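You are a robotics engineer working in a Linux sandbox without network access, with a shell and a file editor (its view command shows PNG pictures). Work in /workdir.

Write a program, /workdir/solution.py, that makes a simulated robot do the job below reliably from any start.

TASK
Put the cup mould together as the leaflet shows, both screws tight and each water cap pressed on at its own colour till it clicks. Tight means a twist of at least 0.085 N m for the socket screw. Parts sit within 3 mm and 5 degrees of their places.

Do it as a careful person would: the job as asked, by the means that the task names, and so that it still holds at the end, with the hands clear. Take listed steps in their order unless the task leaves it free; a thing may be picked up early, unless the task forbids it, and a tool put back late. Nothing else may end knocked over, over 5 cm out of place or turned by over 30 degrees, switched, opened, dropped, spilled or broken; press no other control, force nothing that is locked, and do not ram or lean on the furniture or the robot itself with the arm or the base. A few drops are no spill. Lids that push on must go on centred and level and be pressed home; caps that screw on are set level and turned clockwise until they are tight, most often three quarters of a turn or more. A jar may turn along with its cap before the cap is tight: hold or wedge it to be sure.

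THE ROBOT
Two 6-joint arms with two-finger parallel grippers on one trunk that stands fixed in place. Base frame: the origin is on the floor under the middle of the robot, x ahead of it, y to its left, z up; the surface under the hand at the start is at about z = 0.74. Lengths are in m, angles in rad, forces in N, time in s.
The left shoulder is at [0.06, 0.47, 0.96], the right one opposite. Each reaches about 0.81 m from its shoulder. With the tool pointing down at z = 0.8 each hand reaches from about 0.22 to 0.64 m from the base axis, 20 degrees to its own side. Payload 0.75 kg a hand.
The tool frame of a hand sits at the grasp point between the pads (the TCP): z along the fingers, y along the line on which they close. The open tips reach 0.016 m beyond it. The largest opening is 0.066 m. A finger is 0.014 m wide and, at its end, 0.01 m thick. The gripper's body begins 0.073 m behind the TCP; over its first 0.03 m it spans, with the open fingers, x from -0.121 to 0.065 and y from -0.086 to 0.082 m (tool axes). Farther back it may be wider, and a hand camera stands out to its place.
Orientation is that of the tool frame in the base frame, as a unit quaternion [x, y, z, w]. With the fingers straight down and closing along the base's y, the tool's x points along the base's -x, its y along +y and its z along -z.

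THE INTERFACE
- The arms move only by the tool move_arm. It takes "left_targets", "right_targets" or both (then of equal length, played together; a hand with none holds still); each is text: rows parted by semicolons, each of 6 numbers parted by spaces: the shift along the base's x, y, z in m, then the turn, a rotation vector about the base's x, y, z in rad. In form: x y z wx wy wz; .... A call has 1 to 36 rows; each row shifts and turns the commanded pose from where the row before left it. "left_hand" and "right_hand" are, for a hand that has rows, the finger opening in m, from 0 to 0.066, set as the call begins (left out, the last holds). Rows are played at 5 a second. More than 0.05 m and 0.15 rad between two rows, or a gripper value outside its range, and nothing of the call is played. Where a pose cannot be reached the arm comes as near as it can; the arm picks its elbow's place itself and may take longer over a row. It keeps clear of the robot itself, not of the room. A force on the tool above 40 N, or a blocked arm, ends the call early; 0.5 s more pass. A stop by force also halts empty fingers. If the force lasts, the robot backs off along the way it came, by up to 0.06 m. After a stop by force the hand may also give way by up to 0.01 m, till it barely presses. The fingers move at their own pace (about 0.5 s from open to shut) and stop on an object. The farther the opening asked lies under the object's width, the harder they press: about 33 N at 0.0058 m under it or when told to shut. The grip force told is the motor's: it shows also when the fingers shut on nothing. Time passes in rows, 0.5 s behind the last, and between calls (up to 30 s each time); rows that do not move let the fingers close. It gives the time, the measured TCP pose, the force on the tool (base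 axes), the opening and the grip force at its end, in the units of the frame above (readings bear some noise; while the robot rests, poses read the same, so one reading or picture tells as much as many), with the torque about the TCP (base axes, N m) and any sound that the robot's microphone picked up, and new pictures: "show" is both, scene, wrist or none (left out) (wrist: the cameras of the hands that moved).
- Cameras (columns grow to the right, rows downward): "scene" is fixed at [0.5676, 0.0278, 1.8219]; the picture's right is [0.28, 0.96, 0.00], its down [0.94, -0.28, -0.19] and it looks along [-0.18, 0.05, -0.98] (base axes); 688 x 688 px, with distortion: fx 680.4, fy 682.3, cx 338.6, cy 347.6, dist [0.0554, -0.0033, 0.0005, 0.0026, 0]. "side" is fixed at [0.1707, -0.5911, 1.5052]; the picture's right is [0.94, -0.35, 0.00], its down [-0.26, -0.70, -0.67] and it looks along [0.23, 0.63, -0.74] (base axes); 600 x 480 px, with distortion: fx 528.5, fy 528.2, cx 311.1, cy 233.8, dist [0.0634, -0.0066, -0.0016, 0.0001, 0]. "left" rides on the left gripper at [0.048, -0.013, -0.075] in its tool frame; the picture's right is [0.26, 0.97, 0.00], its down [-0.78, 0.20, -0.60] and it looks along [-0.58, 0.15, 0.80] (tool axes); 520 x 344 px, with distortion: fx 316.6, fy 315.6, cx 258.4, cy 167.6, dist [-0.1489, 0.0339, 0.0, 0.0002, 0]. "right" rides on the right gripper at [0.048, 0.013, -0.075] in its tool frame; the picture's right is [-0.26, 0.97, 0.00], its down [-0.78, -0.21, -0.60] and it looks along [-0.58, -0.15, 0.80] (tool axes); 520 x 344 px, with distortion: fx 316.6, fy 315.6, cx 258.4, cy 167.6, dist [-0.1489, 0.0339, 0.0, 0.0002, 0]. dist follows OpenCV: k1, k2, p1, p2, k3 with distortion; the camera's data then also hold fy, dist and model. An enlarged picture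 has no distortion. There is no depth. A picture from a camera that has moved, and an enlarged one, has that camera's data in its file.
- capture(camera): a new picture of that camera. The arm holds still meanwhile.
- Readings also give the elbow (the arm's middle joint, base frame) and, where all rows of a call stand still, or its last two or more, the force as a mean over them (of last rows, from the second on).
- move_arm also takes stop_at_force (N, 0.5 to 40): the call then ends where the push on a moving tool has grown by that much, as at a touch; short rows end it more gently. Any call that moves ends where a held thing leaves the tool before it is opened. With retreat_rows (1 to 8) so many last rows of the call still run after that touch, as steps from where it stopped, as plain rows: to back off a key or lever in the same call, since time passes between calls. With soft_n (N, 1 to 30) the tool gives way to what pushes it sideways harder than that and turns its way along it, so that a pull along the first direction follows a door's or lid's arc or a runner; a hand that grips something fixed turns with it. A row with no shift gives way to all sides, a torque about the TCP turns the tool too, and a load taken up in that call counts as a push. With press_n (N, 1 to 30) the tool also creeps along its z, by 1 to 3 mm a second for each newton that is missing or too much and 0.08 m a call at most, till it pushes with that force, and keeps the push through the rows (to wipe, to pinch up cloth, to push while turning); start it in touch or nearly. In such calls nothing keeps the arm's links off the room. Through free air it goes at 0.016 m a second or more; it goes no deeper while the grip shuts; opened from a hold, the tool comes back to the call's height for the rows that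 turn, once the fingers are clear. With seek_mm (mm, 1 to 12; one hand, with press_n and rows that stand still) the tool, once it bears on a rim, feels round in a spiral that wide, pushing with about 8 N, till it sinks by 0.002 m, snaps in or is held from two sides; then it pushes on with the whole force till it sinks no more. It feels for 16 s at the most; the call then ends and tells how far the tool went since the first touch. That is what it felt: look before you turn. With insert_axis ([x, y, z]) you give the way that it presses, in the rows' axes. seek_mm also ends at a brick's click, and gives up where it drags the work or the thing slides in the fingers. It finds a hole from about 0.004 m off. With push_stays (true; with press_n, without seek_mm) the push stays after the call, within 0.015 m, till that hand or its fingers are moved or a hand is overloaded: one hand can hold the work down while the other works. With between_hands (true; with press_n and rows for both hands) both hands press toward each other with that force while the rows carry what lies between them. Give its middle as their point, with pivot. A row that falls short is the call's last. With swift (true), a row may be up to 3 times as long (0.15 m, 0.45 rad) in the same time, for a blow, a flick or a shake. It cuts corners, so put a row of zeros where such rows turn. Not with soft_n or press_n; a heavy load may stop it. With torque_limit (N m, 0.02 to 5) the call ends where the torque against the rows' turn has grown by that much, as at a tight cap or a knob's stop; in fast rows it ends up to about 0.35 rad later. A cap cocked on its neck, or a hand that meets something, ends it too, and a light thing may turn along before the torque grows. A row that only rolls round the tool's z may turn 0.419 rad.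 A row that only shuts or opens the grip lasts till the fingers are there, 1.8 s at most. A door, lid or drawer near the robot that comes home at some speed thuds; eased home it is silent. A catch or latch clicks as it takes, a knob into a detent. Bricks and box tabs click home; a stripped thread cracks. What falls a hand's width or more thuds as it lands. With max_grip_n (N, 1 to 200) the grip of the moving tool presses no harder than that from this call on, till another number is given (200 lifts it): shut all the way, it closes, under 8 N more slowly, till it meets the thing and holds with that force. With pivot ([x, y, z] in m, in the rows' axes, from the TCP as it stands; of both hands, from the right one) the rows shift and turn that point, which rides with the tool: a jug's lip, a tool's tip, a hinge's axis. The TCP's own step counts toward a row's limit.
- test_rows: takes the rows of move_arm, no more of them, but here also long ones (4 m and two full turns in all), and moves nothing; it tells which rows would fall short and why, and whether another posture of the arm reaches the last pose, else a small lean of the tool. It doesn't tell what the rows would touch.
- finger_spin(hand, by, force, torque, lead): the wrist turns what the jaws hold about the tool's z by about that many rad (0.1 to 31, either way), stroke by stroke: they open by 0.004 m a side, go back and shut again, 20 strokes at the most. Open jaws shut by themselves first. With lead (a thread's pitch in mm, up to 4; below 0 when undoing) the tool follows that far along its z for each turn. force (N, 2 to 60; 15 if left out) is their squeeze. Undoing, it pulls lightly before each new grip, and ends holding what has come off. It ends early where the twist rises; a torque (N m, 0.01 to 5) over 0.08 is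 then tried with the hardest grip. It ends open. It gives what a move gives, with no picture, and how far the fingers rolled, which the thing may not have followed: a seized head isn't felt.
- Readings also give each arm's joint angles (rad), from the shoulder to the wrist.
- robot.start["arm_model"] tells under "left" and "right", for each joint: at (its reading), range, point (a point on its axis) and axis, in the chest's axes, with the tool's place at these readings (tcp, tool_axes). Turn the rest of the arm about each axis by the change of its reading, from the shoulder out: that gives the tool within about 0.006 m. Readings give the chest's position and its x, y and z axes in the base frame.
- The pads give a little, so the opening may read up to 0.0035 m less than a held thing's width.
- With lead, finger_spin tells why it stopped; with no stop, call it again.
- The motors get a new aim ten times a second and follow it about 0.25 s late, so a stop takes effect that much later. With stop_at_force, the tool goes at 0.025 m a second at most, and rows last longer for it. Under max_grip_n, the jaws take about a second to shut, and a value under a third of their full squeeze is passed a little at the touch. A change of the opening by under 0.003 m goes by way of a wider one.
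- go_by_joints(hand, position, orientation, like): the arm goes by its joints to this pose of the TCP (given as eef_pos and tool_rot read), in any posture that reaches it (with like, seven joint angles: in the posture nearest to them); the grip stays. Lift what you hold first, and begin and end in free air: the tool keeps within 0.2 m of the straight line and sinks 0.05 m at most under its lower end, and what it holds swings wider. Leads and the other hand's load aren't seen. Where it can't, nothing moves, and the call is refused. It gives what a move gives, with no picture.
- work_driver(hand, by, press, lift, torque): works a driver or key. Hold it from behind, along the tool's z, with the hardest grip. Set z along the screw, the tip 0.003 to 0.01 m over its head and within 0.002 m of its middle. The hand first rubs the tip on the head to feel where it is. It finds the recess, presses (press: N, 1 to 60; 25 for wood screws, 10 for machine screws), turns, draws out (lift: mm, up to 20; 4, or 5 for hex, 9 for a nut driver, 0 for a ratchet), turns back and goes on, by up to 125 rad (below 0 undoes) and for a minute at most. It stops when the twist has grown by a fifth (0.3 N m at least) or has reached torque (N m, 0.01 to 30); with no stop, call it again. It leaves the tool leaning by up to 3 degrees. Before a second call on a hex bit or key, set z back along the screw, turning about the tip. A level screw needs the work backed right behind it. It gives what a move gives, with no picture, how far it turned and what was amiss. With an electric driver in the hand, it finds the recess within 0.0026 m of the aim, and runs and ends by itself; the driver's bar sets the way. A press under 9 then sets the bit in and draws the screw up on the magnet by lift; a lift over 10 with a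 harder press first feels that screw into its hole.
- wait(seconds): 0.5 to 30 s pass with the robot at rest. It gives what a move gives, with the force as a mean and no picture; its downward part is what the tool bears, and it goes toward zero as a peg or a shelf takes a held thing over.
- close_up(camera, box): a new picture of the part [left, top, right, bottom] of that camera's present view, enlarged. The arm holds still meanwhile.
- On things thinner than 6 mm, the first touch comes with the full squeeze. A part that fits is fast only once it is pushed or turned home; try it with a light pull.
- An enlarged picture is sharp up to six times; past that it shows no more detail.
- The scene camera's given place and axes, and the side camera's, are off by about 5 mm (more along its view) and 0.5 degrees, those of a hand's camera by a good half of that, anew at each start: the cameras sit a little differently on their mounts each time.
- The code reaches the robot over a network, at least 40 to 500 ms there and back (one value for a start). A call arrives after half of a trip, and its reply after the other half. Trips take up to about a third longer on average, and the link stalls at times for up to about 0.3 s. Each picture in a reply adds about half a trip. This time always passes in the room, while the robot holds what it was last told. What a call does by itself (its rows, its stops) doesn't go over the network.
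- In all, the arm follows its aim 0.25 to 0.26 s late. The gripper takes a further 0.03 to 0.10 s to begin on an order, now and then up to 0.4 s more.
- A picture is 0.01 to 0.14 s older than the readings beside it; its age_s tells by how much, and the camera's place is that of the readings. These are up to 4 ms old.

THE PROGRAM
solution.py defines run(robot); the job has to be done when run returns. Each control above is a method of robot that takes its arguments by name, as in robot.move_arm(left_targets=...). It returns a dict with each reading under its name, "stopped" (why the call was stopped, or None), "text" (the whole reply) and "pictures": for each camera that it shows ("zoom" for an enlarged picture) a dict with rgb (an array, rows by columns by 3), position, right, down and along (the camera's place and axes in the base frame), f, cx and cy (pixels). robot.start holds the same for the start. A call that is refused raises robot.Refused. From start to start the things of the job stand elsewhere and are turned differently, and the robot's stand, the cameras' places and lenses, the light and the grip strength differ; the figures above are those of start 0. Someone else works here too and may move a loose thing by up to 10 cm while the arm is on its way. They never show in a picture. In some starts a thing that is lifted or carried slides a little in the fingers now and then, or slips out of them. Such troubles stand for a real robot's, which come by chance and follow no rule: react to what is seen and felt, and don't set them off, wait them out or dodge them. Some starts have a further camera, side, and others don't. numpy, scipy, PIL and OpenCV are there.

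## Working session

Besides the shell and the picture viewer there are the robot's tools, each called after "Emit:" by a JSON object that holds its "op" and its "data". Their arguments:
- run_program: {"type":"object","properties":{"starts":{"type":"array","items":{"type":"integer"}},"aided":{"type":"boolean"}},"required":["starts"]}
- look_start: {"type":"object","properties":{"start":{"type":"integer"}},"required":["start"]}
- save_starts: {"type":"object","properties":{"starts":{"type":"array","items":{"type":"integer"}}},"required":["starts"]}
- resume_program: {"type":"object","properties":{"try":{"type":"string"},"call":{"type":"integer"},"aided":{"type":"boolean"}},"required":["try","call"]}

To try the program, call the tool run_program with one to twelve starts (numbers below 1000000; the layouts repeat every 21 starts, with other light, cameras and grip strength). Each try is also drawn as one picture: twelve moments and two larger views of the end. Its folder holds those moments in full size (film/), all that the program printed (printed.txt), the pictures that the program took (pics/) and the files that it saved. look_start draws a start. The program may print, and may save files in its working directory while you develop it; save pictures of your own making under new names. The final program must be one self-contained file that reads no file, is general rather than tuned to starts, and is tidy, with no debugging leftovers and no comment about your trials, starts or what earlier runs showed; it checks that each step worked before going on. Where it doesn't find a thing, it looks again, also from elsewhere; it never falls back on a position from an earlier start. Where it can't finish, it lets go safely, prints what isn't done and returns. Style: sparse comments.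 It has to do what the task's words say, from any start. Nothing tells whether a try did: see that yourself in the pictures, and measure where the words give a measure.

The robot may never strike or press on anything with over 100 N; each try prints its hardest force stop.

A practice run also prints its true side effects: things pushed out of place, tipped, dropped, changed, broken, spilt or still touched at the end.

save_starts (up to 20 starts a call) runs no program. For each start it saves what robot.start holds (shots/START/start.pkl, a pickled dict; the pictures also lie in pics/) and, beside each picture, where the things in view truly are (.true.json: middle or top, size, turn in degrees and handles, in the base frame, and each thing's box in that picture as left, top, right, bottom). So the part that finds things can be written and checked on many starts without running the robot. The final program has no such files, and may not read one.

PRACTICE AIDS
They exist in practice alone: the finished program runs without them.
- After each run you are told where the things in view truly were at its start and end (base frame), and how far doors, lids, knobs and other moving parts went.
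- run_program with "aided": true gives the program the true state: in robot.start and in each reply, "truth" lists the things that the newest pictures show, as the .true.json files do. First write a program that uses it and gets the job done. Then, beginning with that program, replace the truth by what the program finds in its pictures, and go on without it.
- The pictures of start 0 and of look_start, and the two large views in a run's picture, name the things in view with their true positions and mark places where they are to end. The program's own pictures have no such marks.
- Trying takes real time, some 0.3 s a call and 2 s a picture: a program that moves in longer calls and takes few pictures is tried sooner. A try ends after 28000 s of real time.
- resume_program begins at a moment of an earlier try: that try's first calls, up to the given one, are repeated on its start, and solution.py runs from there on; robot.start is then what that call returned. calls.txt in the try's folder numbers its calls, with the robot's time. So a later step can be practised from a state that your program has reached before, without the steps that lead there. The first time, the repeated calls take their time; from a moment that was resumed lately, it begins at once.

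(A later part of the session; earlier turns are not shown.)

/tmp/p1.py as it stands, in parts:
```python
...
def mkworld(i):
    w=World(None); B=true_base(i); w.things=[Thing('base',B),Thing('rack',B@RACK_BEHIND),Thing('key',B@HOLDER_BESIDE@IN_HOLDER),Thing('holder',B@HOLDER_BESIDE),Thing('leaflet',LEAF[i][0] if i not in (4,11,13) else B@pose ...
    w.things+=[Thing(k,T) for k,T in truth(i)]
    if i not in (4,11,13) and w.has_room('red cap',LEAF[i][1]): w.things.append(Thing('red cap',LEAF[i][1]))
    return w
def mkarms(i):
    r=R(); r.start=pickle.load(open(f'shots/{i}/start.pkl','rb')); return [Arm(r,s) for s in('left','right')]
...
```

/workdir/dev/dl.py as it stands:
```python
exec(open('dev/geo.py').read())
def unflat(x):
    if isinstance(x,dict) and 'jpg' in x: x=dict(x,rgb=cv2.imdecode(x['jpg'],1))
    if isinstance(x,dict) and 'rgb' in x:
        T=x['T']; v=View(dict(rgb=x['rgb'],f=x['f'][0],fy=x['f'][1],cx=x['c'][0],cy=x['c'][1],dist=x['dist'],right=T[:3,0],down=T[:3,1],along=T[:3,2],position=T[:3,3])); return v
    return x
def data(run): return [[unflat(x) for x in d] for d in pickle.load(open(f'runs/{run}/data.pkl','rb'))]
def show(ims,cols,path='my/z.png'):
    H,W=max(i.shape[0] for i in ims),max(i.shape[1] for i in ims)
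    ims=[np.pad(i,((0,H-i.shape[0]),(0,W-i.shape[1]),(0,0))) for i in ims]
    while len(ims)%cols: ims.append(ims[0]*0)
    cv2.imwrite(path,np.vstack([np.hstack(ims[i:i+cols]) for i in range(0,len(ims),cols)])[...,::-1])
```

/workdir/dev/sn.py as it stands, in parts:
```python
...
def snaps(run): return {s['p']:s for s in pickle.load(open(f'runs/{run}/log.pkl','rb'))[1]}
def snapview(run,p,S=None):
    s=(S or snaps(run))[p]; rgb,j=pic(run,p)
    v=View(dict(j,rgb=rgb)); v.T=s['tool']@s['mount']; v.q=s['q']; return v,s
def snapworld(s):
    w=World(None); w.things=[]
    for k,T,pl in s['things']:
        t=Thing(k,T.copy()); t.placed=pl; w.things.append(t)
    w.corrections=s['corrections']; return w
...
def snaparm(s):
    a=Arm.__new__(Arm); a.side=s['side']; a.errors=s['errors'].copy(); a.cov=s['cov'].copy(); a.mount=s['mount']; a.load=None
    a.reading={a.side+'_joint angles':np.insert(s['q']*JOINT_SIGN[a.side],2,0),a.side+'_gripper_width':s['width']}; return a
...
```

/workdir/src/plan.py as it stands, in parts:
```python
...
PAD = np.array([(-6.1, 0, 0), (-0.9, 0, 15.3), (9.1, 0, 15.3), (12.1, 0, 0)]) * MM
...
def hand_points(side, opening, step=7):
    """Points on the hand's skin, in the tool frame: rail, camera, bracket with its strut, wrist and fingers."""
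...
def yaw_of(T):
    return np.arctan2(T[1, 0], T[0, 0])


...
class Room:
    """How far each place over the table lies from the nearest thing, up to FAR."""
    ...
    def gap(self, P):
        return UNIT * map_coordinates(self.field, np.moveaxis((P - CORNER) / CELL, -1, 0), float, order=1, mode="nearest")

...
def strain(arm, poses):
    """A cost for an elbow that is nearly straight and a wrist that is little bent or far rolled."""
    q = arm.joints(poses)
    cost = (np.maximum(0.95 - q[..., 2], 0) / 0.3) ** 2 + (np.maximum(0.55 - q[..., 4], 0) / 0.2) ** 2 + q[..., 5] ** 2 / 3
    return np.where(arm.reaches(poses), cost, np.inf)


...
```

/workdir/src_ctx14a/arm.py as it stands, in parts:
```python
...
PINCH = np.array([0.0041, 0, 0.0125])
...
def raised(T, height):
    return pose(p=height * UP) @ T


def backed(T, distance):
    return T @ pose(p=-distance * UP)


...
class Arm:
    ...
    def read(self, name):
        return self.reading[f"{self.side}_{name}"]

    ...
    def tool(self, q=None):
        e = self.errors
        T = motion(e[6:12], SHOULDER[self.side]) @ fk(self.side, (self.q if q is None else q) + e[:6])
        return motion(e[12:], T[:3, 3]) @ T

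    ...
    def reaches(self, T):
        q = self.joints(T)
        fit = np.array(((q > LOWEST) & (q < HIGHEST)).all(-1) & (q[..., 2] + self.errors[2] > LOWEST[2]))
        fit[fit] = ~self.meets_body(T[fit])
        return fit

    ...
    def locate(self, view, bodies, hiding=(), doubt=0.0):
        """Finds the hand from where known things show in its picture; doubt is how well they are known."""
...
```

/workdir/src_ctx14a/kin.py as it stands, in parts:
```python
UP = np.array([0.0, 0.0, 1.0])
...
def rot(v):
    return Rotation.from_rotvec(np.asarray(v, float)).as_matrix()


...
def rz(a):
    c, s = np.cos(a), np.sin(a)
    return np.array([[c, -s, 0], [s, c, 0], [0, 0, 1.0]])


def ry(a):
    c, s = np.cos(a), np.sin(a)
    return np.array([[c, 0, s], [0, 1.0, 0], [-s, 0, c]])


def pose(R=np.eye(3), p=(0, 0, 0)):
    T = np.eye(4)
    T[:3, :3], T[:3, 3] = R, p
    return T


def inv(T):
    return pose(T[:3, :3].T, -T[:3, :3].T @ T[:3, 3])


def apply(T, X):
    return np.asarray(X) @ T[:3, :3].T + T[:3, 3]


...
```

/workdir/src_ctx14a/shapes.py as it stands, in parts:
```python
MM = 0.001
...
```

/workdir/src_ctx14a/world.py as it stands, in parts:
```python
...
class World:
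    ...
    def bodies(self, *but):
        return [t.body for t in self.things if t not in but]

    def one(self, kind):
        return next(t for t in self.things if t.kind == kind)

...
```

```bash
cd /workdir; cat src/arm.py; cat dev/t7.py; cat dev/p1.py
```

```text
OPEN = 0.066
PINCH = np.array([0.0041, 0, 0.0125])
TRAVEL = TABLE + 0.185
REACH = 0.596
STAND = (0.17, 0.825)
LOWEST = np.array([-1.75, -1.6, 0.48, -3.0, 0.22, -3.0])
HIGHEST = np.array([1.75, 1.21, 3.0, 3.0, 2.15, 3.0])
BAND = np.array([1.8, 12.5, 6.5, 2.2, 2.8, 3.0]) * 1e-3
GIVE = np.array([0, 2.1, 1.9, 14, 7.7, 0]) * 1e-3
JERK = np.array([0.8, 2.0, 2.2, 0.9, 1.7, 1.0]) * 1e-3
TICK = 1.534e-3
LOCAL = np.array([0.0005] * 3 + [0.0012] * 3)
ERRORS = np.r_[0.02, 0.012, 0.012, 0.06, 0.04, 0.04, [0.007] * 3, [0.002] * 3, LOCAL]


class Trouble(Exception):
    """A step did not work."""


def lever(r):
    """Carries a small motion, shift and turn, over to a point r away."""
    return np.block([[np.eye(3), np.cross(np.eye(3), r).T], [np.zeros((3, 3)), np.eye(3)]])


def raised(T, height):
    return pose(p=height * UP) @ T


def backed(T, distance):
    return T @ pose(p=-distance * UP)


def spaced(length):
    return np.linspace(0, length, 1 + int(np.ceil(length / 0.015)))


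def straight(A, B, step):
    x = small_motion(B @ inv(A), A[:3, 3])
    n = 1 + int(max(np.linalg.norm(x[:3]) / step, np.linalg.norm(x[3:]) / 0.11))
    return [motion(x * k / n, A[:3, 3]) @ A for k in range(1, n + 1)]


class Arm:
    """One arm. It learns its joints' friction from the readings, and where the hand truly is from pictures."""

    def __init__(self, robot, side):
        self.robot, self.side, self.reading = robot, side, robot.start
        self.load = self.hold = self.grip = self.shown = None
        self.push, self.opening, self.retreat, self.clicks, self.mishaps = 0.0, OPEN, (0, 0), 0, Counter()
        self.aim = fk(side, self.q + 0.7 * self.sag(self.q))
        self.band = BAND.copy()
        self.friction_cov = np.array([np.diag([0.004, b / 5]) ** 2 for b in BAND])
        self.errors, self.cov = np.zeros(18), np.diag(ERRORS ** 2)
        told = pose(Rotation.from_quat(self.read("tool_rot")).as_matrix(), self.read("eef_pos"))
        self.mount = inv(told) @ View(robot.start["pictures"][side]).T

    def read(self, name):
        return self.reading[f"{self.side}_{name}"]

    @property
    def q(self):
        return np.delete(self.read("joint angles"), 2) * JOINT_SIGN[self.side]

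    @property
    def width(self):
        return self.read("gripper_width")

    def sag(self, q):
        """How far each joint's aim must lead to bear the weight of the arm and its load, and to push down."""
        T, points, axes = chain(self.side, q)
        load = (MASS.get(self.load.kind, 0) if self.load else 0) - self.push / 9.81
        masses = ((0.8, points[1:3].mean(0), 1), (0.7, points[2:4].mean(0), 2), (1.2, apply(T, -0.12 * UP), 5),
                  (load, apply(T, PINCH), 5))
        return GIVE * sum(9.81 * m * (np.cross(at - points, UP) * axes).sum(1) * (np.arange(6) <= last)
                          for m, at, last in masses)

    def tool(self, q=None):
        e = self.errors
        T = motion(e[6:12], SHOULDER[self.side]) @ fk(self.side, (self.q if q is None else q) + e[:6])
        return motion(e[12:], T[:3, 3]) @ T

    def held(self):
        return self.tool() @ self.grip

    def nominal(self, T):
        T = T.copy()
        T[..., :3, 3] -= self.errors[12:15]
        T[..., :3, :3] = rot(-self.errors[15:]) @ T[..., :3, :3]
        return inv(motion(self.errors[6:12], SHOULDER[self.side])) @ T

    def joints(self, T):
        return ik(self.side, self.nominal(T)) - self.errors[:6]

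    def meets_body(self, T):
        """Whether the hand comes near the robot's stand or the arm's own foot."""
        T, foot = self.nominal(T), SHOULDER[self.side]
        meets, near = np.array(np.linalg.norm(wrist(self.side, T)[..., :2], axis=-1) < 0.2), T[..., 0, 3] < 0.41
        x, y, z = np.moveaxis(apply_each(T[near], hand_points(self.side, OPEN, 30)).astype(np.float32), -1, 0)
        stand = np.hypot(np.maximum(x - STAND[0], 0), np.maximum(z - STAND[1], 0)) < 0.032
        meets[near] |= (stand | (np.hypot(x - foot[0], y - foot[1]) < 0.125)).any(-1)
        return meets

    def reaches(self, T):
        q = self.joints(T)
        fit = np.array(((q > LOWEST) & (q < HIGHEST)).all(-1) & (q[..., 2] + self.errors[2] > LOWEST[2]))
        fit[fit] = ~self.meets_body(T[fit])
        return fit

    def slopes(self, q, point):
        """How the hand moves at the point with each of the hidden errors."""
        to_point = lever(point - fk(self.side, q)[:3, 3])
        return np.hstack([to_point @ jacobian(self.side, q), lever(point - SHOULDER[self.side]), to_point])

    def learn(self, q, point, x, C):
        """Takes in that the hand was seen x, with covariance C, away from where it was thought to be."""
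        H = self.slopes(q, point)
        gain = self.cov @ H.T @ np.linalg.inv(H @ self.cov @ H.T + C)
        self.errors = self.errors + gain @ x
        self.cov = self.cov - gain @ H @ self.cov

    def forget(self, before, after):
        keep = np.r_[np.ones(12), np.full(6, np.exp(-np.linalg.norm(after - before) / 0.5))]
        self.errors, self.cov = self.errors * keep, self.cov * np.outer(keep, keep)
        J = jacobian(self.side, after) * (after != before) * 0.3 * TICK
        self.cov[12:, 12:] += np.diag((1 - keep[12:] ** 2) * LOCAL ** 2) + J @ J.T

    def call(self, control, **arguments):
        before = self.q
        try:
            self.reading = control(**arguments)
        except self.robot.Refused as refusal:
            self.lose_aim()
            raise Trouble(f"the {self.side} arm refused: {refusal}") from None
        self.clicks += bool(re.search("heard.*(click|snap)", self.reading["text"]))
        self.forget(before, self.q)

    def lose_aim(self):
        """A stop sets the aim to the measured pose, from which the arm sinks as far as friction lets it."""
        self.push = 0.0
        sag = self.sag(self.q)
        self.aim = fk(self.side, self.q + sag - np.clip(sag, -self.band, self.band))
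        self.friction_cov[:, 0, 0] = (2 * BAND + 0.005) ** 2

    def play(self, aims, opening=None, **options):
        rows = []
        for T in aims:
            x = small_motion(T @ inv(self.aim), self.aim[:3, 3])
            n = 1 + int(max(np.linalg.norm(x[:3]) / 0.049, np.linalg.norm(x[3:]) / 0.148))
            rows += [" ".join(f"{v:.7f}" for v in x / n)] * n
            self.aim = T
        if opening is not None:
            options[f"{self.side}_hand"] = float(np.clip(opening, 0, OPEN))
        for i in range(0, len(rows), 36):
            self.call(self.robot.move_arm, **{f"{self.side}_targets": ";".join(rows[i:i + 36])}, **options)
            if self.reading["stopped"] or "out of reach" in self.reading["text"]:
                self.lose_aim()
                raise Trouble(f"the {self.side} arm was stopped: {self.reading['stopped'] or 'out of reach'}")

    def follow(self, path, opening=None, free=True, push=0.0, **options):
        """Goes through these joint angles, each joint's aim leading by what its friction takes, and eases to rest."""
        start = last = self.q
        aims = [ik(self.side, self.aim)]
        command, way = aims[0] - self.sag(start), np.zeros(6)
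        self.push = push
        for q in path:
            moves = np.abs(q - last) > 0.3 * TICK
            way = np.where(moves, np.sign(q - last), way)
            last = np.where(moves, q, last)
            command = np.where(moves, q + way * self.band, command)
            aims.append(command + self.sag(last))
        while np.abs(aims[-1] - aims[-2]).max() > 0.004:
            aims.insert(-1, (aims[-1] + aims[-2]) / 2)
        self.play([fk(self.side, q) for q in aims[1:] + aims[-1:]], opening, **options)
        LOG.append((self.side, free, start, last, way, command, self.q, self.band.copy(), len(path)))  #D
        if free and not push:
            self.learn_friction(command - self.q - way * self.band, way, np.linalg.norm(last - start))

    def learn_friction(self, misses, way, distance):
        command = ik(self.side, self.aim)
        for j, P in enumerate(self.friction_cov):
            P += np.diag([0.003, 0.05 * BAND[j]]) ** 2 * (0.01 + min(distance, 1.5))
            if way[j]:
                h = np.array([1, way[j]])
                gain = P @ h / (h @ P @ h + (2 * JERK[j]) ** 2)
                command[j] -= gain[0] * misses[j]
                self.band[j] = np.clip(self.band[j] + gain[1] * misses[j], 0.5 * BAND[j], 1.7 * BAND[j])
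                P -= np.outer(gain, h @ P)
        self.aim = fk(self.side, command)

    def go(self, poses, opening=None, free=True, **options):
        self.follow([self.joints(T) for T in poses], opening, free, **options)

    def line(self, T, step=0.02, opening=None, free=True, **options):
        self.go(straight(self.tool(), T, step), opening, free, **options)

    def rub(self, point, push, radius, shift=np.zeros(3)):
        """Pushes down while the point slides by shift and circles. Shoulder and elbow keep their aims."""
        joints = [0, 3, 4, 5]
        J = self.slopes(self.q, point)[:, joints] * np.array([1, 1, 0.3, 0.05, 0.05, 0.08])[:, None]
        steps = np.zeros((6, 3))
        steps[joints] = np.linalg.pinv(J)[:, :3]
        sizes = np.r_[0, 0, 0.5, [1] * 9, 0.5, 0] if radius else np.zeros(3)
        places = [shift * min(1, k / 3) + radius * size * rz(k * np.pi / 4)[:, 0] for k, size in enumerate(sizes)]
        self.follow([self.q + steps @ p for p in places], free=False, push=push)

    def slant(self, point):
        """How the point moves, for each unit that it rises, when the shoulder alone moves."""
        way = self.slopes(self.q, point)[:3, 1]
        return way / way[2]

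    def dip(self, point, depth):
        """Lowers the point by the shoulder alone, so that the other joints add no scatter."""
        step = -depth / self.slopes(self.q, point)[2, 1] * np.eye(6)[1]
        self.follow([self.q + k * step for k in (0.5, 1)], free=False)

    def relax(self, opening=None):
        self.push = 0.0
        self.play([fk(self.side, self.q + self.sag(self.q))] * 2, opening)

    def set_fingers(self, opening, **options):
        self.play([self.aim] * 2, opening, **options)

    def settle(self, T, point, slack, tries):
        """Brings the hand to T, within slack at the point, by as few joints as will do: each adds its own scatter."""
        for attempt in range(tries + 1):
            error = small_motion(T @ inv(self.tool()), point) / slack
            if np.linalg.norm(error) < 1 or attempt == tries:
                return np.linalg.norm(error) < 1
            J = self.slopes(self.q, point)[:, :6] / slack[:, None]
            options = []
            for joints in (list(c) for n in range(1, 7) for c in combinations(range(6), n)):
                step = np.zeros(6)
                step[joints] = np.linalg.lstsq(J[:, joints], error, rcond=None)[0]
                options.append((((error - J @ step) ** 2).sum() + ((J * JERK)[:, joints] ** 2).sum(), step))
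            self.follow([self.q + min(options, key=first)[1]])

    def polar(self, T):
        """The wrist's bearing and distance from the shoulder, the tool's height, its heading off that bearing, its lean."""
        x, y, _ = wrist(self.side, T)
        bearing, heading = np.arctan2(y, x), np.arctan2(-T[0, 1], T[1, 1])
        lean = np.arctan2(T[:3, 2] @ rz(heading)[:, 0], -T[2, 2])
        roll = ik(self.side, T)[5]
        return np.array([bearing, np.hypot(x, y), T[2, 3], wrap(heading - bearing + roll) - roll, lean])

    def from_polar(self, c):
        R = tool_rot(c[0] + c[3], c[4])
        return pose(R, [*(SHOULDER[self.side] + c[1] * rz(c[0])[:, 0] + HAND * R[:, 2])[:2], c[2]])

    def ascent(self, T, height):
        """Poses from T straight up by height, drawn in where that is out of reach."""
        poses = np.array([raised(T, z) for z in spaced(max(height, 0))])
        W = wrist(self.side, self.nominal(poses))
        out, most = np.hypot(W[:, 0], W[:, 1]), np.clip(np.linalg.norm(W[0]), REACH, REACH + 0.002)
        poses[:, :2, 3] -= W[:, :2] * np.maximum(1 - np.sqrt(most ** 2 - W[:, 2] ** 2) / out, 0)[:, None]
        return list(poses)

    def way_up(self, T, lift=0.0, back=0.0):
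        """Poses from T up by lift, back along the fingers, and on up to travelling height."""
        way = self.ascent(T, lift)
        way += [backed(way[-1], d) for d in spaced(back)[1:]]
        long = self.load is not None and (self.load.kind == "key" or self.load.overturned)
        return way + self.ascent(way[-1], TRAVEL + 0.035 * long - way[-1][2, 3])[1:]

    def sweep(self, *stations):
        poses = []
        for a, b in zip(stations, stations[1:]):
            d = np.abs(b - a)
            n = 1 + int(max(np.hypot(0.7 * d[0], np.hypot(d[1], d[2])) / 0.04, (d[0] + d[3] + d[4]) / 0.13))
            poses += [self.from_polar(a + (b - a) * k / n) for k in range(1, n + 1)]
        return poses

    def folded(self, bearing):
        """A resting pose near the shoulder; the bearing counts outward."""
        bearing *= np.sign(SHOULDER[self.side][1])
        return pose(tool_rot(bearing), SHOULDER[self.side] + rz(bearing) @ (0.26, 0, 0.02))

    def shadow(self, T, eye):
        """The share of the table that the arm, with its hand at T, hides from the eye."""
        joints = chain(self.side, ik(self.side, T))[1]
        P = np.vstack([np.linspace(a, b, 8) for a, b in zip(joints[1:4], [*joints[2:4], T[:3, 3]])])
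        rays = grid((X, 0.24, 0.02), (Y, 0.5, 0.02)) + (0.48, 0, TABLE) - eye
        misses = np.linalg.norm(np.cross(rays[:, None], P - eye), axis=2).min(1) / np.linalg.norm(rays, axis=1)
        return np.mean(misses < 0.07)

    def view(self):
        view = View(self.robot.capture(camera=self.side)["pictures"][self.side])
        view.q, view.told = self.q, view.T
        view.T = self.tool() @ self.mount
        snapshot(self)  #D
        return view

    def enlarge(self, view, point, width):
        """An enlarged picture, about that wide at the point, of the view just taken."""
        extent = np.array([view.w, view.h]) * np.clip(width / pixel_size(view, point) / view.w, 1 / 6, 1)
        corner = np.clip(view.project(point) - extent / 2, 0, (view.w, view.h) - extent)
        box = [int(b) for b in (*corner, *(corner + extent))]
        near = View(self.robot.close_up(camera=self.side, box=box)["pictures"]["zoom"])
        near.T = view.T @ inv(view.told) @ near.T
        return near

    def own_fingers(self, q=None):
        return fingers(self.width, 1.0), self.tool(q)

    def calibrate_mount(self, views):
        """Finds where the camera truly sits on the hand from the open fingers in its pictures."""
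        shape, here = fingers(self.width), np.eye(4)
        shifts, found = grid(*[(e, 0.011, 0.001) for e in np.eye(3)]), []
        for view in views:
            view.T = self.mount
        E = outline(views[0], shape, here)
        start = shifts[sum(shift_scores(view, E, here, shifts, 3) for view in views).argmax()]
        for view in views:
            D = align(view, [(shape, here)], [], self.mount[:3, 3], [0.003] * 3 + [0.005] * 3, start=np.r_[start, 0, 0, 0])[0]
            found.append(small_motion(D, self.mount[:3, 3]))
        self.mount = inv(motion(np.median(found, 0), self.mount[:3, 3])) @ self.mount

    def lost_load(self):
        return self.width < self.hold.width - 0.0055

    def feel_load(self):
        if self.lost_load():
            raise Trouble(f"the {self.load.kind} has slipped from the fingers")

    def check_grip(self, view):
        """Measures how the part sits in the fingers; if it shows worse than before, it may have slid."""
        self.feel_load()
        thing, tool = self.load, self.tool()
        held, pinch, across = tool @ self.grip, apply(tool, PINCH), tool[:3, 1]
        up = held[:3, 2] if abs(held[:3, 2] @ across) < 0.9 else tool[:3, 2]
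        up = -up if up @ tool[:3, 2] > 0 else up
        ahead = np.cross(across, up)
        shifts = [0.0008 * ahead, 0.0001 * across, 0.0006 * up]
        turns = [0.002 * ahead, 0.015 * across, (1e-6 if thing.round else 0.003) * up]
        spread = np.array([np.r_[s, 0, 0, 0] for s in shifts] + [np.r_[0, 0, 0, t] for t in turns]).T

        def fit(reaches, rise=0.0, tilt=0.0):
            T = motion(np.r_[rise * up, tilt * across], pinch) @ held
            D, share, _ = align(view, [(thing.solids, T)], [self.own_fingers()], pinch, spread, reaches, spacing=2.0)
            return share, D @ T

        share, T = fit((3, 2, 2))
        if share < min(self.shown - 0.06, 0.8) or share < 0.55:
            starts = [(rise, 0) for rise in np.arange(0.006, -0.02, -0.003)] + [(0, tilt) for tilt in (-0.14, -0.07, 0.07, 0.14)]
            other = max((fit((8, 6, 4, 3, 2, 2), *start) for start in starts), key=first)
            log("   wide", round(share, 2), round(other[0], 2), (small_motion(other[1] @ inv(held), pinch) * 1e3).round(1))  #D
            if other[0] > share + 0.06:
                share, T = other
        thing.T, self.grip, self.shown = T, inv(tool) @ T, share
        x = small_motion(inv(self.first_grip) @ self.grip, np.zeros(3))  #D
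        log("   in hand", round(share, 2), (x[:3] * 1e3).round(2), np.degrees(x[3:]).round(2))  #D

    def locate(self, view, bodies, hiding=(), doubt=0.0):
        """Finds the hand from where known things show in its picture; doubt is how well they are known."""
        view.T = self.tool(view.q) @ self.mount
        eye, hiding = view.T[:3, 3], [self.own_fingers(view.q), *hiding]
        E = scene_outline(view, bodies, hiding, 7)
        if len(E) < 40:
            return 0.0
        H = self.slopes(view.q, eye)
        prior = 4 * H @ self.cov @ H.T + np.diag([(doubt + 0.0004) ** 2] * 3 + [0.001 ** 2] * 3)
        shift, turn = (np.sqrt(np.trace(prior[k, k]) / 3) for k in (slice(3), slice(3, 6)))
        reach = min(0.04, 1.5 * (shift + 0.2 * turn))
        start, reaches = np.zeros(6), (8, 6, 4, 3, 2, 2)
        if reach > 0.005:
            right, down, along = view.T[:3, :3].T
            shifts = grid((right, reach, 0.003), (down, reach, 0.003), (along, reach / 2, 0.007))
            fits = []
            for spin in grid((along, min(0.11, 1.5 * turn), 0.035)):
                scores = shift_scores(view, E, motion(np.r_[0, 0, 0, spin], eye), shifts, 6)
                fits.append((scores.max(), np.r_[shifts[scores.argmax()], spin]))
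            start, reaches = max(fits, key=first)[1], (14, 12, 10, *reaches)
            prior += np.diag([0.003 ** 2] * 3 + [0.015 ** 2] * 3)
        D, share, C = align(view, bodies, hiding, eye, np.linalg.cholesky(prior), reaches, start)
        x = small_motion(inv(D), eye)
        log("   locate", len(E), round(share, 2), (small_motion(inv(D), self.tool(view.q)[:3, 3]) * 1e3).round(1), round(reach * 1e3, 1))  #D
        if share > 0.55:
            self.learn(view.q, eye, x, C + np.diag([doubt ** 2 + 1e-9] * 3 + [(2 * doubt) ** 2 + 1e-8] * 3))
            view.T = self.tool(view.q) @ self.mount
        return share
exec(open('dev/p1.py').read().split("if __name__")[0])
i,stage=map(int,sys.argv[1:3]); w=mkworld(i); arms=mkarms(i); w.red_side=1; P=Planner(w,arms); B=w.one('base').T
room=Room(P.foreseen(stage,*[t for t in w.things if t.kind=='screw'])); rest=[T for T in SHAPES['screw'][0].rests() if abs(T[2,2])<0.5][0]
H=loose_holds('screw'); H0=[h for h in H if h.skew[1,1]==1]; rng=np.random.default_rng(0); print(i,stage,len(H),len(H0))
for y in (66,75,85,95,105,112,200):
    row=[]
    for x in (-90,-45,0,45,90):
        t=Thing('screw',pose(rz(rng.uniform(0,6.28) if y not in (112,162) else rng.normal(0,.3)+np.pi/2+np.pi*rng.integers(2)))@rest); t.T[:2,3]-=t.middle[:2]; t.T=pose(p=apply(B,(x*MM,y*MM,0)))@t.T
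        c=[min(Stances(room,a,'screw',t.T,True,h).least() for a in arms) for h in (H0,H)]
        row.append('/'.join(f'{v:3.0f}' for v in c)+f' {np.degrees(np.arctan2(t.T[1,2],t.T[0,2])):4.0f}')
    print(y,' | '.join(row),flush=True)
exec(open('dev/geo.py').read())
import time
class R: pass
LEAF=pickle.load(open('my/leaf.pkl','rb'))
def mkworld(i):
    w=World(None); B=true_base(i); w.things=[Thing('base',B),Thing('rack',B@RACK_BEHIND),Thing('key',B@HOLDER_BESIDE@IN_HOLDER),Thing('holder',B@HOLDER_BESIDE),Thing('leaflet',LEAF[i][0] if i not in (4,11,13) else B@pose(p=(0,.27,0)))]
    w.things+=[Thing(k,T) for k,T in truth(i)]
    if i not in (4,11,13) and w.has_room('red cap',LEAF[i][1]): w.things.append(Thing('red cap',LEAF[i][1]))
    return w
def mkarms(i):
    r=R(); r.start=pickle.load(open(f'shots/{i}/start.pkl','rb')); return [Arm(r,s) for s in('left','right')]
if __name__=='__main__' and sys.argv[0].endswith('p1.py'):
  for i in map(int,sys.argv[1:]):
    arms=mkarms(i); w=mkworld(i); w.red_side=1; B=w.one('base').T; t0=time.time(); out=[]; P=Planner(w,arms)
    for stage,step in enumerate(STEPS):
        n=0
        while P.goals(step.kind) and P.waiting(step.kind) and n<6:
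            n+=1
            try: m=P.next_move(stage)
            except Trouble as e:
                t=P.waiting(step.kind)[0]; out.append(f'FAIL {e} {(inv(B)@t.T)[:2,3]*1e3}'); t.T=P.goals(step.kind)[0]; t.placed=True; continue
            p=m.plan
            if p.cost>14 or not m.final: out.append(f'{m.thing.kind}:{p.arm.side[0]}{np.degrees(p.hold.lean):.0f}/{p.take.cost:.0f}/{p.put.cost:.0f}'+(f'{p.take.way}' if p.take.way[1] else '')+(f'b{p.take.back}' if p.take.back>.06 else '')+('' if m.final else f'@{stage}{((inv(B)@m.thing.T)[:2,3]*1e3).round()}->{((inv(B)@m.goal)[:2,3]*1e3).round()}')+('WEB' if p.hold.cost>29 else ''))
            m.thing.T=m.goal; m.thing.placed=m.final
    print(i,B[:2,3].round(2),' '.join(out),round(time.time()-t0),flush=True)
```

```bash
cd /workdir; export OMP_NUM_THREADS=1 OPENBLAS_NUM_THREADS=1; cat > dev/n1.py <<'E'
exec(open('dev/p1.py').read().split("if __name__")[0])
i=int(sys.argv[1]); w=mkworld(i); arms=mkarms(i); B=w.one('base').T
S=[t for t in w.things if t.kind=='screw'][int(sys.argv[2])]
print('screw',S.T[:3,3],'in rack',apply(inv(w.one('rack').T),S.T[:3,3])*1e3, 'rack',w.one('rack').T[:3,3], np.degrees(yaw_of(B)))
room=Room(w.bodies(S))
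pad=PAD[:,[0,2]]; 
def inside(p):
    d=[]
    for a,b in zip(pad[:-1],pad[1:]):
        e=(b-a)/np.linalg.norm(b-a); n=np.array([e[1],-e[0]]); d.append((p-a)@n)
    return np.min(d,0)
res=[]
for arm in arms:
  HP=np.vstack([hand_points(arm.side,0.019,4),hand_points(arm.side,0.010,4)]); HP=HP[HP[:,2]>-0.06]; HB=hand_points(arm.side,0.019,10)
  for psi in np.radians(np.arange(-180,180,7.5)):
    for phi in np.radians(np.arange(-45,46,7.5)):
      for al in np.radians(np.arange(-54,55,3)):
        R=rz(psi)@rot((phi,0,0))@ry(np.pi-al)
        c=S.T[:3,3]+0.021*UP
        T0=pose(R,c-R@PINCH)
        if not arm.reaches(np.array([T0,backed(T0,0.055),raised(T0,0.02)])).all(): continue
        sh=np.array([(x,0,z) for x in np.arange(-10,10.1,1) for z in np.arange(-6,3,0.7)])*MM
        y=R[:,1]; yh=y*(1,1,0)/np.hypot(*y[:2])
        m=[]
        for s in (1,-1):
            zs=np.linspace(0.0185,0.0235,6) if abs(phi)<0.01 else [0.0235 if s*y[2]>0 else 0.018]
            pts=np.array([S.T[:3,3]+s*0.005*yh+z*UP for z in zs])
            q=apply(inv(T0),pts)[:,None,:]-sh
            m.append(inside(q[...,[0,2]]).max(0))
        m=np.minimum(*m); ok=m>0.0005
        if not ok.any(): continue
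        P=apply(T0,HP); P=P[room.gap(P)<0.017]
        g=room.gap(P[None]+(sh[ok]@R.T)[:,None]).min(1) if len(P) else np.full(ok.sum(),0.01)
        tot=m[ok]+np.minimum(g,0.003); tot[g<0]=-1; k=tot.argmax()
        if tot[k]>0 and room.gap(apply(T0,HB[HB[:,2]<-0.06])).min()>0.002: res.append((round(tot[k]*1e3,1),arm.side,round(np.degrees(psi)),round(np.degrees(phi)),round(np.degrees(al)),round(m[ok][k]*1e3,1),round(g[k]*1e3,1),round(float(strain(arm,T0)),1)))
res.sort(reverse=True)
seen=set()
for r in res:
    if (r[1],r[3]) not in seen: seen.add((r[1],r[3])); print(r)
E
timeout 500 python3 dev/n1.py 16 0
```

```text
screw [0.618 0.022 0.74 ] in rack [ 8. 21.  0.] rack [0.597 0.03  0.74 ] -90.0
(np.float64(0.7), 'left', -15, 0, 45, np.float64(0.7), np.float64(0.0), 0.9)
```

```bash
cd /workdir; awk '/^\[7[3-9] |^\[[89][0-9] |^\[1[01][0-9] /' runs/030_start63/log.txt | cut -c1-200; sed -n 74,112p runs/030_start63/calls.txt | cut -c1-260
```

```text
[73 p27 216s 313r 50c]       TRUE {'name': 'socket screw', 'centre': [0.578, 0.049, 0.752], 'size': [0.01, 0.01, 0.024], 'yaw': -61.0, 'tilt': 0, 'foot_top_z': [0.74, 0.764]}
[73 p27 216s 313r 50c]       TRUE {'name': 'socket screw', 'centre': [0.546, 0.233, 0.752], 'size': [0.01, 0.01, 0.024], 'yaw': -146.0, 'tilt': 0, 'foot_top_z': [0.74, 0.764]}
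[73 p27 216s 332r 55c]    time for screw {7: inf, 6: inf, 5: inf, 4: 31, 3: 27, 2: 22, 1: 18, 0: 14}
[73 p27 216s 336r 57c] NOTE move screw False lean 36 cost 6 5 sink 0.0 w 10 skew 0 open 24
[73 p27 216s 336r 57c] screw left 36.0 [(np.float64(4.7), np.float64(0.0), 0.024, 0.055, 0.084, 0.0), (np.float64(0.8), np.float64(-0.65), 0.024, 0.055, 0.025, 0.0)] [0.5769 0.0529 0.74  ] [0.6  0.42 
[75 p28 230s 341r 57c]    locate 309 0.91 [ 0.7  0.5  1.6 -2.2  3.7 -0. ] 4.1
[75 p28 230s 341r 57c]    seen screw 0.61 1.0 [-1.2 -0.5 -0. ]
[77 p29 233s 344r 57c]    locate 253 0.82 [-1.4  1.1  0.8 -1.6  7.1 -2.4] 3.9
[77 p29 233s 344r 57c]    seen screw 0.6 1.0 [ 1.4 -0.8 -0. ]
[77 p29 233s 344r 57c]    room 2.7 4.0 [-1.6 -0.  -1.2]
[94 p29 264s 356r 58c] NOTE not settled [ -1.   -1.5   1.6 -22.   -3.7 -32.8]
[109 p29 290s 366r 58c]    at grasp [ -1.5   0.4   0.3 -18.5   3.  -17.3]
[110 p29 291s 366r 58c]       TEXT stopped in row 1 (left hand): the force on the tool passed its limit at 55 N (the readings are from after the stop); the commanded pose is now the measured one
[110 p29 291s 366r 58c] TROUBLE the left arm was stopped: stopped in row 1 (left hand): the force on the tool passed its limit at 55 N (the readings are from after the stop); the commanded pose is now
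[110 p29 291s 366r 58c]       TRUE {'name': 'socket screw', 'centre': [0.578, 0.053, 0.751], 'size': [0.01, 0.01, 0.024], 'yaw': -42.0, 'tilt': 35, 'foot_top_z': [0.737, 0.765]}
[110 p29 291s 366r 58c]       TRUE {'name': 'socket screw', 'centre': [0.546, 0.233, 0.752], 'size': [0.01, 0.01, 0.024], 'yaw': -146.0, 'tilt': 0, 'foot_top_z': [0.74, 0.764]}
[114 p30 301s 371r 58c]    locate 658 0.9 [ 0.1 -0.1  0.1 -1.5 -2.2 -0. ] 3.9
[114 p30 301s 371r 58c]    still there runner 0.81 0.69 [-0.6  0.2]
[114 p30 301s 371r 58c]    still there pillar 0.5 0.71 [ 0.2 -0.2]
[114 p30 301s 371r 58c]    still there pillar 0.58 0.72 [0.1 0. ]
[114 p30 301s 372r 58c]    still there screw 0.61 1.0 [-0.7 -0.1]
[114 p30 301s 372r 58c]    looking for ['screw']
[114 p30 301s 379r 61c]    spots 25
[114 p30 301s 381r 61c]    missing ['screw']
74 229.6 s move_arm
75 229.9 s capture
76 232.8 s move_arm
77 233.2 s capture
78 235.6 s move_arm
79 237.2 s move_arm
80 238.9 s move_arm
81 240.7 s move_arm
82 242.9 s move_arm
83 245.0 s move_arm
84 246.8 s move_arm
85 248.7 s move_arm
86 250.5 s move_arm
87 252.4 s move_arm
88 254.0 s move_arm
89 255.8 s move_arm
90 257.6 s move_arm
91 259.3 s move_arm
92 261.1 s move_arm
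93 262.8 s move_arm
94 264.3 s move_arm
95 266.6 s move_arm
96 268.2 s move_arm
97 269.8 s move_arm
98 271.4 s move_arm
99 273.1 s move_arm
100 274.7 s move_arm
101 277.0 s move_arm
102 279.0 s move_arm
103 280.7 s move_arm
104 282.1 s move_arm
105 283.6 s move_arm
106 285.4 s move_arm
107 286.6 s move_arm
108 287.9 s move_arm
109 289.6 s move_arm
110 290.6 s move_arm
111 291.8 s move_arm
112 296.6 s move_arm
```

```bash
cd /workdir; cat dev/t6.py; cat dev/log.py; cat dev/sn.py; ls runs/030_start63 runs/030_start63/film
```

```text
exec(open('dev/sn.py').read())
def log(*a): pass
for run,ps in (('029_start58',(138,139,140,141)),('029_start79',(143,144,145,146))):
    S=snaps(run)
    for p in ps:
        w=snapworld(S[p]); R=w.one('rack').T
        print(run,p,'rack in base',((inv(w.one('base').T)@R)[:3,3]*1e3).round(1),round(np.degrees(yaw_of(inv(w.one('base').T)@R)),2),[((inv(R)@t.T)[:3,3]*1e3).round(1) for t in w.things if t.kind=='screw' and not t.placed])
    L=pickle.load(open(f'runs/{run}/log.pkl','rb'))[0]
    s=S[ps[2]]; a=snaparm(s); w=snapworld(s); v,_=snapview(run,ps[2],S); a.locate(v,w.bodies(w.one('leaflet')),doubt=0.001)
    i=[k for k,l in enumerate(L) if l[0]=='left' and np.allclose(l[2],s['q'],atol=1e-9)][0]
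    for l in L[i:i+15]:
        T=a.tool(l[6]); print('   ',l[1],((inv(R)@T@pose(p=(0.0091,0,0.0153)))[:3,3]*1e3).round(1),'q',(l[6]*1e3).round(),'cmd-q',((l[5]-l[6])*1e3).round(1),'way',l[4])
    print('band',l[7]*1e3)


import pickle, time, traceback
np.set_printoptions(precision=4, suppress=True, linewidth=200)
LOG, SNAPS, NOTES, WORLD, DATA = [], [], [], [], []
def dump():
    pickle.dump((LOG, SNAPS), open('log.pkl', 'wb'))
    pickle.dump(DATA, open('data.pkl', 'wb'))
def keep(*d):
    if len(DATA) < 170:
        DATA.append([dict(jpg=cv2.imencode('.jpg', x.rgb, [cv2.IMWRITE_JPEG_QUALITY, 93])[1], T=x.T, f=x.f, c=x.c, dist=x.dist) if isinstance(x, View) else x for x in d])
CALLS = [0, 0.0, time.time(), 0]
LOGFILE = []
def log(*a):
    head = f"[{CALLS[0]} p{CALLS[3]} {CALLS[1]:.0f}s {time.time() - CALLS[2]:.0f}r {time.process_time():.0f}c]"
    print(head, *a, flush=True, file=LOGFILE[0] if LOGFILE else None)
    if str(a[0]).startswith(("TROUBLE", "NOTE")):
        NOTES.append(head + " " + " ".join(map(str, a))[:110])
def snapshot(arm):
    w = WORLD[0]
    SNAPS.append(dict(p=CALLS[3], side=arm.side, q=arm.q, errors=arm.errors.copy(), cov=arm.cov.copy(), mount=arm.mount, width=arm.width,
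                      load=w.things.index(arm.load) if arm.load in w.things else None, grip=arm.grip, tool=arm.tool(),
                      things=[(t.kind, t.T.copy(), t.placed) for t in w.things], corrections=dict(w.corrections)))
TRUTH = {}
def tell_truth(kind):
    for x in TRUTH.get("last", []):
        if {"collar": "locating", "ring": "stripper ring", "red cap": "red water", "blue cap": "blue water"}.get(kind, kind) in x["name"]:
            log("      TRUE", {k: v for k, v in x.items() if k not in ("box", "handles")})
class Late(Exception): pass
class Counted:
    def __init__(s, robot):
        s.robot, s.start, s.Refused = robot, robot.start, robot.Refused
        s.seen = {}
    def __getattr__(s, name):
        def f(**k):
            CALLS[0] += 1
            if time.time() - CALLS[2] > 4200: raise Late()
            r = getattr(s.robot, name)(**k)
            if r.get("truth"): TRUTH["last"] = r["truth"]
            CALLS[1] = r.get("t", CALLS[1])
            CALLS[3] += bool(r.get("pictures"))
            if name not in ("capture", "close_up"):
                odd = [l for l in r["text"].split("\n") if not l.startswith(("t:", "left_", "right_", "chest", "stops so far")) and "joints allow" not in l]
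                if odd: log("      TEXT", " | ".join(odd)[:300])
            for x in r.get("truth") or []:
                if "screw" in x["name"] and x["foot_top_z"][0] > 0.8:
                    key = tuple(np.round(x["centre"][:2], 2)); val = (x["foot_top_z"], x.get("yaw"))
                    if s.seen.get(key) != val and x["foot_top_z"][0] < 0.815: s.seen[key] = val; log("      TRUTH", x["centre"], x["foot_top_z"], x.get("yaw"))
            return r
        return f
exec(open('dev/dl.py').read())
def picfiles(run): return sorted((f for f in glob.glob(f'runs/{run}/pics/*.png') if '/000_' not in f),key=lambda f:int(f.split('/')[-1].split('_')[0]))
def pic(run,p):
    f=picfiles(run)[p-1]; j=json.load(open(f[:-3]+'json')) if os.path.exists(f[:-3]+'json') else None
    return cv2.imread(f)[...,::-1].copy(),j
import os
def snaps(run): return {s['p']:s for s in pickle.load(open(f'runs/{run}/log.pkl','rb'))[1]}
def snapview(run,p,S=None):
    s=(S or snaps(run))[p]; rgb,j=pic(run,p)
    v=View(dict(j,rgb=rgb)); v.T=s['tool']@s['mount']; v.q=s['q']; return v,s
def snapworld(s):
    w=World(None); w.things=[]
    for k,T,pl in s['things']:
        t=Thing(k,T.copy()); t.placed=pl; w.things.append(t)
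    w.corrections=s['corrections']; return w
def sceneview(run,p,corr,white=None):
    rgb,j=pic(run,p); v=View(dict(j,rgb=rgb)); v.T=corr@v.T; v.white=table_colour(v) if white is None else white; return v
def snaparm(s):
    a=Arm.__new__(Arm); a.side=s['side']; a.errors=s['errors'].copy(); a.cov=s['cov'].copy(); a.mount=s['mount']; a.load=None
    a.reading={a.side+'_joint angles':np.insert(s['q']*JOINT_SIGN[a.side],2,0),a.side+'_gripper_width':s['width']}; return a
def handview(run,p,S,w):
    v,s=snapview(run,p,S); a=snaparm(s); a.locate(v,w.bodies(w.one('leaflet')),doubt=0.001); v.white=table_colour(v,[a.own_fingers(),*w.bodies()]); return v,a
runs/030_start63:
calls.txt
data.pkl
film
film.png
log.pkl
log.txt
pics
printed.txt
solution.py

runs/030_start63/film:
00_0s.png
01_17s.png
02_55s.png
03_77s.png
04_104s.png
05_148s.png
06_167s.png
07_201s.png
08_243s.png
09_287s.png
10_313s.png
11_370s.png
```

```bash
cd /workdir; export OMP_NUM_THREADS=1 OPENBLAS_NUM_THREADS=1; cat > dev/t8.py <<'E'
exec(open('dev/sn.py').read())
def log(*a): pass
run,p,n=sys.argv[1],int(sys.argv[2]),int(sys.argv[3])
S=snaps(run); L=pickle.load(open(f'runs/{run}/log.pkl','rb'))[0]
s=S[p]; a=snaparm(s); w=snapworld(s); v,_=snapview(run,p,S); a.locate(v,w.bodies(w.one('leaflet')),doubt=0.001); R=w.one('rack').T
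print([((inv(R)@t.T)[:3,3]*1e3).round(1) for t in w.things if t.kind in('screw','pillar') and not t.placed], s['width'])
i=[k for k,l in enumerate(L) if l[0]==s['side'] and np.allclose(l[2],s['q'],atol=1e-9)][0]
for l in L[i:i+n]:
    T=a.tool(l[6]); G=a.tool(l[3]); P=apply(T,hand_points(a.side,s['width'],3)); g=gap(P,w.bodies(*[t for t in w.things if t.kind=='screw']),0.02); k=g.argmin()
    print(int(l[1]),(apply(inv(R)@T,PINCH)*1e3).round(1),'goal',(apply(inv(R)@G,PINCH)*1e3).round(1),'gap',round(g[k]*1e3,1),(apply(inv(T),P[k])*1e3).round(),'cmd-q',((l[5]-l[6])*1e3).round(),'band',(l[7]*1e3).round())
print((inv(R)@T).round(2))
E
python3 dev/t8.py 030_start63 29 34; python3 - <<'E'
import glob,cv2
fs=sorted(f for f in glob.glob('/workdir/runs/030_start63/pics/*.png') if '/000_' not in f)
print(fs[27:31])
import numpy as np
cv2.imwrite('/workdir/my/z.png',np.hstack([cv2.resize(cv2.imread(f),None,fx=1.5,fy=1.5) for f in fs[28:30]]))
E
```

```text
[array([-55. ,  -0.3,   4. ]), array([-100. ,   -0.2,    4. ]), array([-202.8,  -51.1,   -0. ]), array([-18.5, -20.3,  -0. ])] 0.0243
1 [-15.9 -31.4  34.2] goal [-17.7 -32.2  31.4] gap 11.7 [-1. 15. 15.] cmd-q [ 3. 14.  2.  1. -6. -3.] band [ 2. 13.  6.  2.  3.  4.]
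1 [-18.2 -31.5  30.5] goal [-17.8 -32.4  31.6] gap 11.7 [ -1. -15.  15.] cmd-q [ 1. 16. -4. -3.  8.  9.] band [ 2. 13.  5.  2.  3.  4.]
1 [-20.4 -31.2  29.6] goal [-17.7 -32.3  30.9] gap 11.5 [ -1. -15.  15.] cmd-q [-6. 14. -2.  0.  0.  1.] band [ 2. 13.  5.  2.  3.  3.]
1 [-18.1 -31.4  31.3] goal [-17.8 -32.   31.5] gap 11.7 [-1. 15. 15.] cmd-q [-4. 12. -2. -6.  2.  5.] band [ 2. 13.  5.  2.  3.  3.]
1 [-17.9 -26.4  22.7] goal [-17.8 -25.8  22.5] gap 6.6 [-1. 15. 15.] cmd-q [  2.  17. -12.  -0.   7.  -1.] band [ 2. 13.  5.  2.  3.  3.]
1 [-15.4 -22.7  24.1] goal [-18.1 -22.3  22. ] gap 2.8 [-1. 15. 15.] cmd-q [ 7. 15. -4. -7. -6. 13.] band [ 2. 13.  5.  2.  3.  3.]
1 [-16.4 -23.1  22.7] goal [-18.  -22.7  21.4] gap 3.3 [-1. 15. 15.] cmd-q [ 6. 15. 11. 10. -7. -0.] band [ 3. 13.  5.  2.  3.  3.]
1 [-16.1 -23.7  23.2] goal [-18.1 -22.5  21.7] gap 3.6 [-1. 15. 15.] cmd-q [ 6. 20.  3. -7. -0. -1.] band [ 3. 13.  5.  2.  3.  3.]
1 [-16.4 -23.1  23.2] goal [-18.  -22.8  21.4] gap 3.2 [-1. 15. 15.] cmd-q [ 6. 20. 13. 11. -8. -5.] band [ 3. 13.  5.  3.  3.  3.]
1 [-16.5 -23.7  21.9] goal [-18.3 -22.6  21.8] gap 3.6 [-1. 15. 15.] cmd-q [  8.  21.   6. -16.  -2.   8.] band [ 3. 13.  5.  3.  4.  3.]
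1 [-15.7 -23.5  23.2] goal [-18.1 -22.6  21.6] gap 3.3 [-1. 15. 15.] cmd-q [ 6. 23.  6. -6. -0. -6.] band [ 3. 13.  5.  3.  4.  3.]
1 [-16.3 -23.   22.8] goal [-18.1 -22.9  21.4] gap 3.0 [-1. 15. 15.] cmd-q [ 8. 23.  8. -2. -3. -2.] band [ 3. 13.  5.  3.  4.  3.]
1 [-16.3 -23.4  22.8] goal [-18.1 -22.5  21.5] gap 3.2 [-1. 15. 15.] cmd-q [ 5. 25.  8. -2. -2. -5.] band [ 3. 13.  6.  3.  4.  3.]
1 [-16.3 -23.7  23.2] goal [-18.3 -22.6  21.7] gap 3.4 [-1. 15. 15.] cmd-q [ 6. 27.  8. -5. -2. -6.] band [ 3. 13.  6.  3.  4.  3.]
1 [-16.5 -23.6  22.5] goal [-18.2 -22.9  21.4] gap 3.4 [-1. 15. 15.] cmd-q [ 7. 32. -3. -0.  6. -1.] band [ 3. 13.  6.  3.  4.  2.]
1 [-16.1 -23.4  22.6] goal [-18.3 -22.7  21.7] gap 3.3 [-1. 15. 15.] cmd-q [  8.  32.  -1. -14.   6.  13.] band [ 3. 13.  5.  3.  3.  2.]
1 [-16.4 -23.4  23. ] goal [-18.2 -22.6  21.6] gap 3.2 [-1. 15. 15.] cmd-q [ 6. 30.  8. -2. -3.  3.] band [ 3. 13.  5.  3.  3.  3.]
0 [-25.7 -28.8  27. ] goal [-17.9 -32.3  31.6] gap 8.9 [ -1. -15.  15.] cmd-q [-18. -13.  -5.  14.  10.  -5.] band [ 3. 13.  5.  3.  3.  3.]
1 [-22.5 -30.1  30.1] goal [-17.8 -32.4  31.7] gap 10.2 [ -1. -15.  15.] cmd-q [-12. -13.  -7.  14.   2.  -1.] band [ 3. 13.  5.  3.  3.  3.]
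1 [-20.2 -29.1  32.4] goal [-17.7 -32.4  31.5] gap 9.3 [ -1. -15.  15.] cmd-q [-10. -11.  -9.   5.   3.   3.] band [ 3. 13.  5.  4.  3.  3.]
1 [-19.6 -30.6  31.3] goal [-17.9 -32.2  31.7] gap 10.9 [-1. 15. 15.] cmd-q [ -8. -11.  -9.   3.   6.  -2.] band [ 3. 13.  5.  4.  3.  3.]
1 [-19.6 -30.1  32.2] goal [-17.9 -32.3  31.7] gap 10.4 [ -1. -15.  15.] cmd-q [ -9. -10.  -9.   7.   7.  -3.] band [ 3. 13.  5.  3.  3.  2.]
1 [-19.6 -30.1  32.2] goal [-17.9 -32.3  32. ] gap 10.4 [-1. 15. 15.] cmd-q [ -8. -10.  -9.   6.   7.   1.] band [ 3. 13.  5.  4.  3.  2.]
1 [-19.9 -25.5  22.6] goal [-17.9 -25.8  22.7] gap 5.7 [ -1. -15.  15.] cmd-q [ -2.  19. -14.   6.   7.  -0.] band [ 3. 13.  5.  4.  4.  2.]
1 [-18.9 -23.9  21.5] goal [-17.8 -22.9  21.6] gap 4.1 [-1. 15. 15.] cmd-q [  2.  14.  11.   1. -18.   1.] band [ 3. 13.  6.  3.  4.  2.]
1 [-18.9 -23.9  21.5] goal [-18.1 -22.5  21.5] gap 4.1 [-1. 15. 15.] cmd-q [  6.  16.   5. -13. -10.  13.] band [ 3. 13.  6.  3.  4.  2.]
1 [-19.  -24.3  21. ] goal [-18.1 -22.5  21.5] gap 4.4 [-1. 15. 15.] cmd-q [ 4. 19. -1. -3. -9.  2.] band [ 3. 13.  6.  3.  4.  2.]
1 [-18.4 -24.1  22.2] goal [-18.1 -22.6  21.5] gap 4.2 [-1. 15. 15.] cmd-q [  5.  21.  -1.  -1. -14.   1.] band [ 3. 13.  6.  3.  4.  2.]
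1 [-18.9 -24.   21.4] goal [-18.2 -22.6  21.7] gap 4.1 [-1. 15. 15.] cmd-q [  6.  21.  -1.  -6. -14.   7.] band [ 3. 13.  6.  3.  4.  2.]
1 [-18.6 -24.4  21.2] goal [-18.2 -22.6  21.7] gap 4.4 [-1. 15. 15.] cmd-q [  5.  21.  -1.  -3. -14.   5.] band [ 3. 13.  6.  3.  4.  2.]
1 [-17.9 -24.3  22.1] goal [-18.2 -22.7  21.7] gap 4.4 [-1. 15. 15.] cmd-q [  5.  21.   3.   2. -16.   4.] band [ 3. 13.  6.  3.  5.  3.]
1 [-18.3 -23.9  21.8] goal [-18.2 -22.6  21.9] gap 4.0 [-1. 15. 15.] cmd-q [  6.  23.  -2. -11.  -7.  19.] band [ 3. 13.  6.  3.  5.  3.]
0 [-27.6 -48.9 176. ] goal [-22.5 -53.9 172.8] gap 20.0 [ -21.  -84. -104.] cmd-q [-12. -17.  11.  -6. -11.  -1.] band [ 3. 13.  6.  4.  5.  3.]
1 [-116.6 -194.3  177.3] goal [-109.8 -199.9  172.2] gap 20.0 [ -21.  -84. -104.] cmd-q [-12.  -4.  10. -14.  -7.  11.] band [ 3. 13.  6.  4.  5.  3.]
[[-0.59 -0.79  0.18 -0.12]
 [-0.75  0.62  0.24 -0.19]
 [-0.3   0.01 -0.95  0.19]
 [ 0.    0.    0.    1.  ]]
['/workdir/runs/030_start63/pics/095_left.png', '/workdir/runs/030_start63/pics/097_left.png', '/workdir/runs/030_start63/pics/138_left.png', '/workdir/runs/030_start63/pics/141_scene.png']
```

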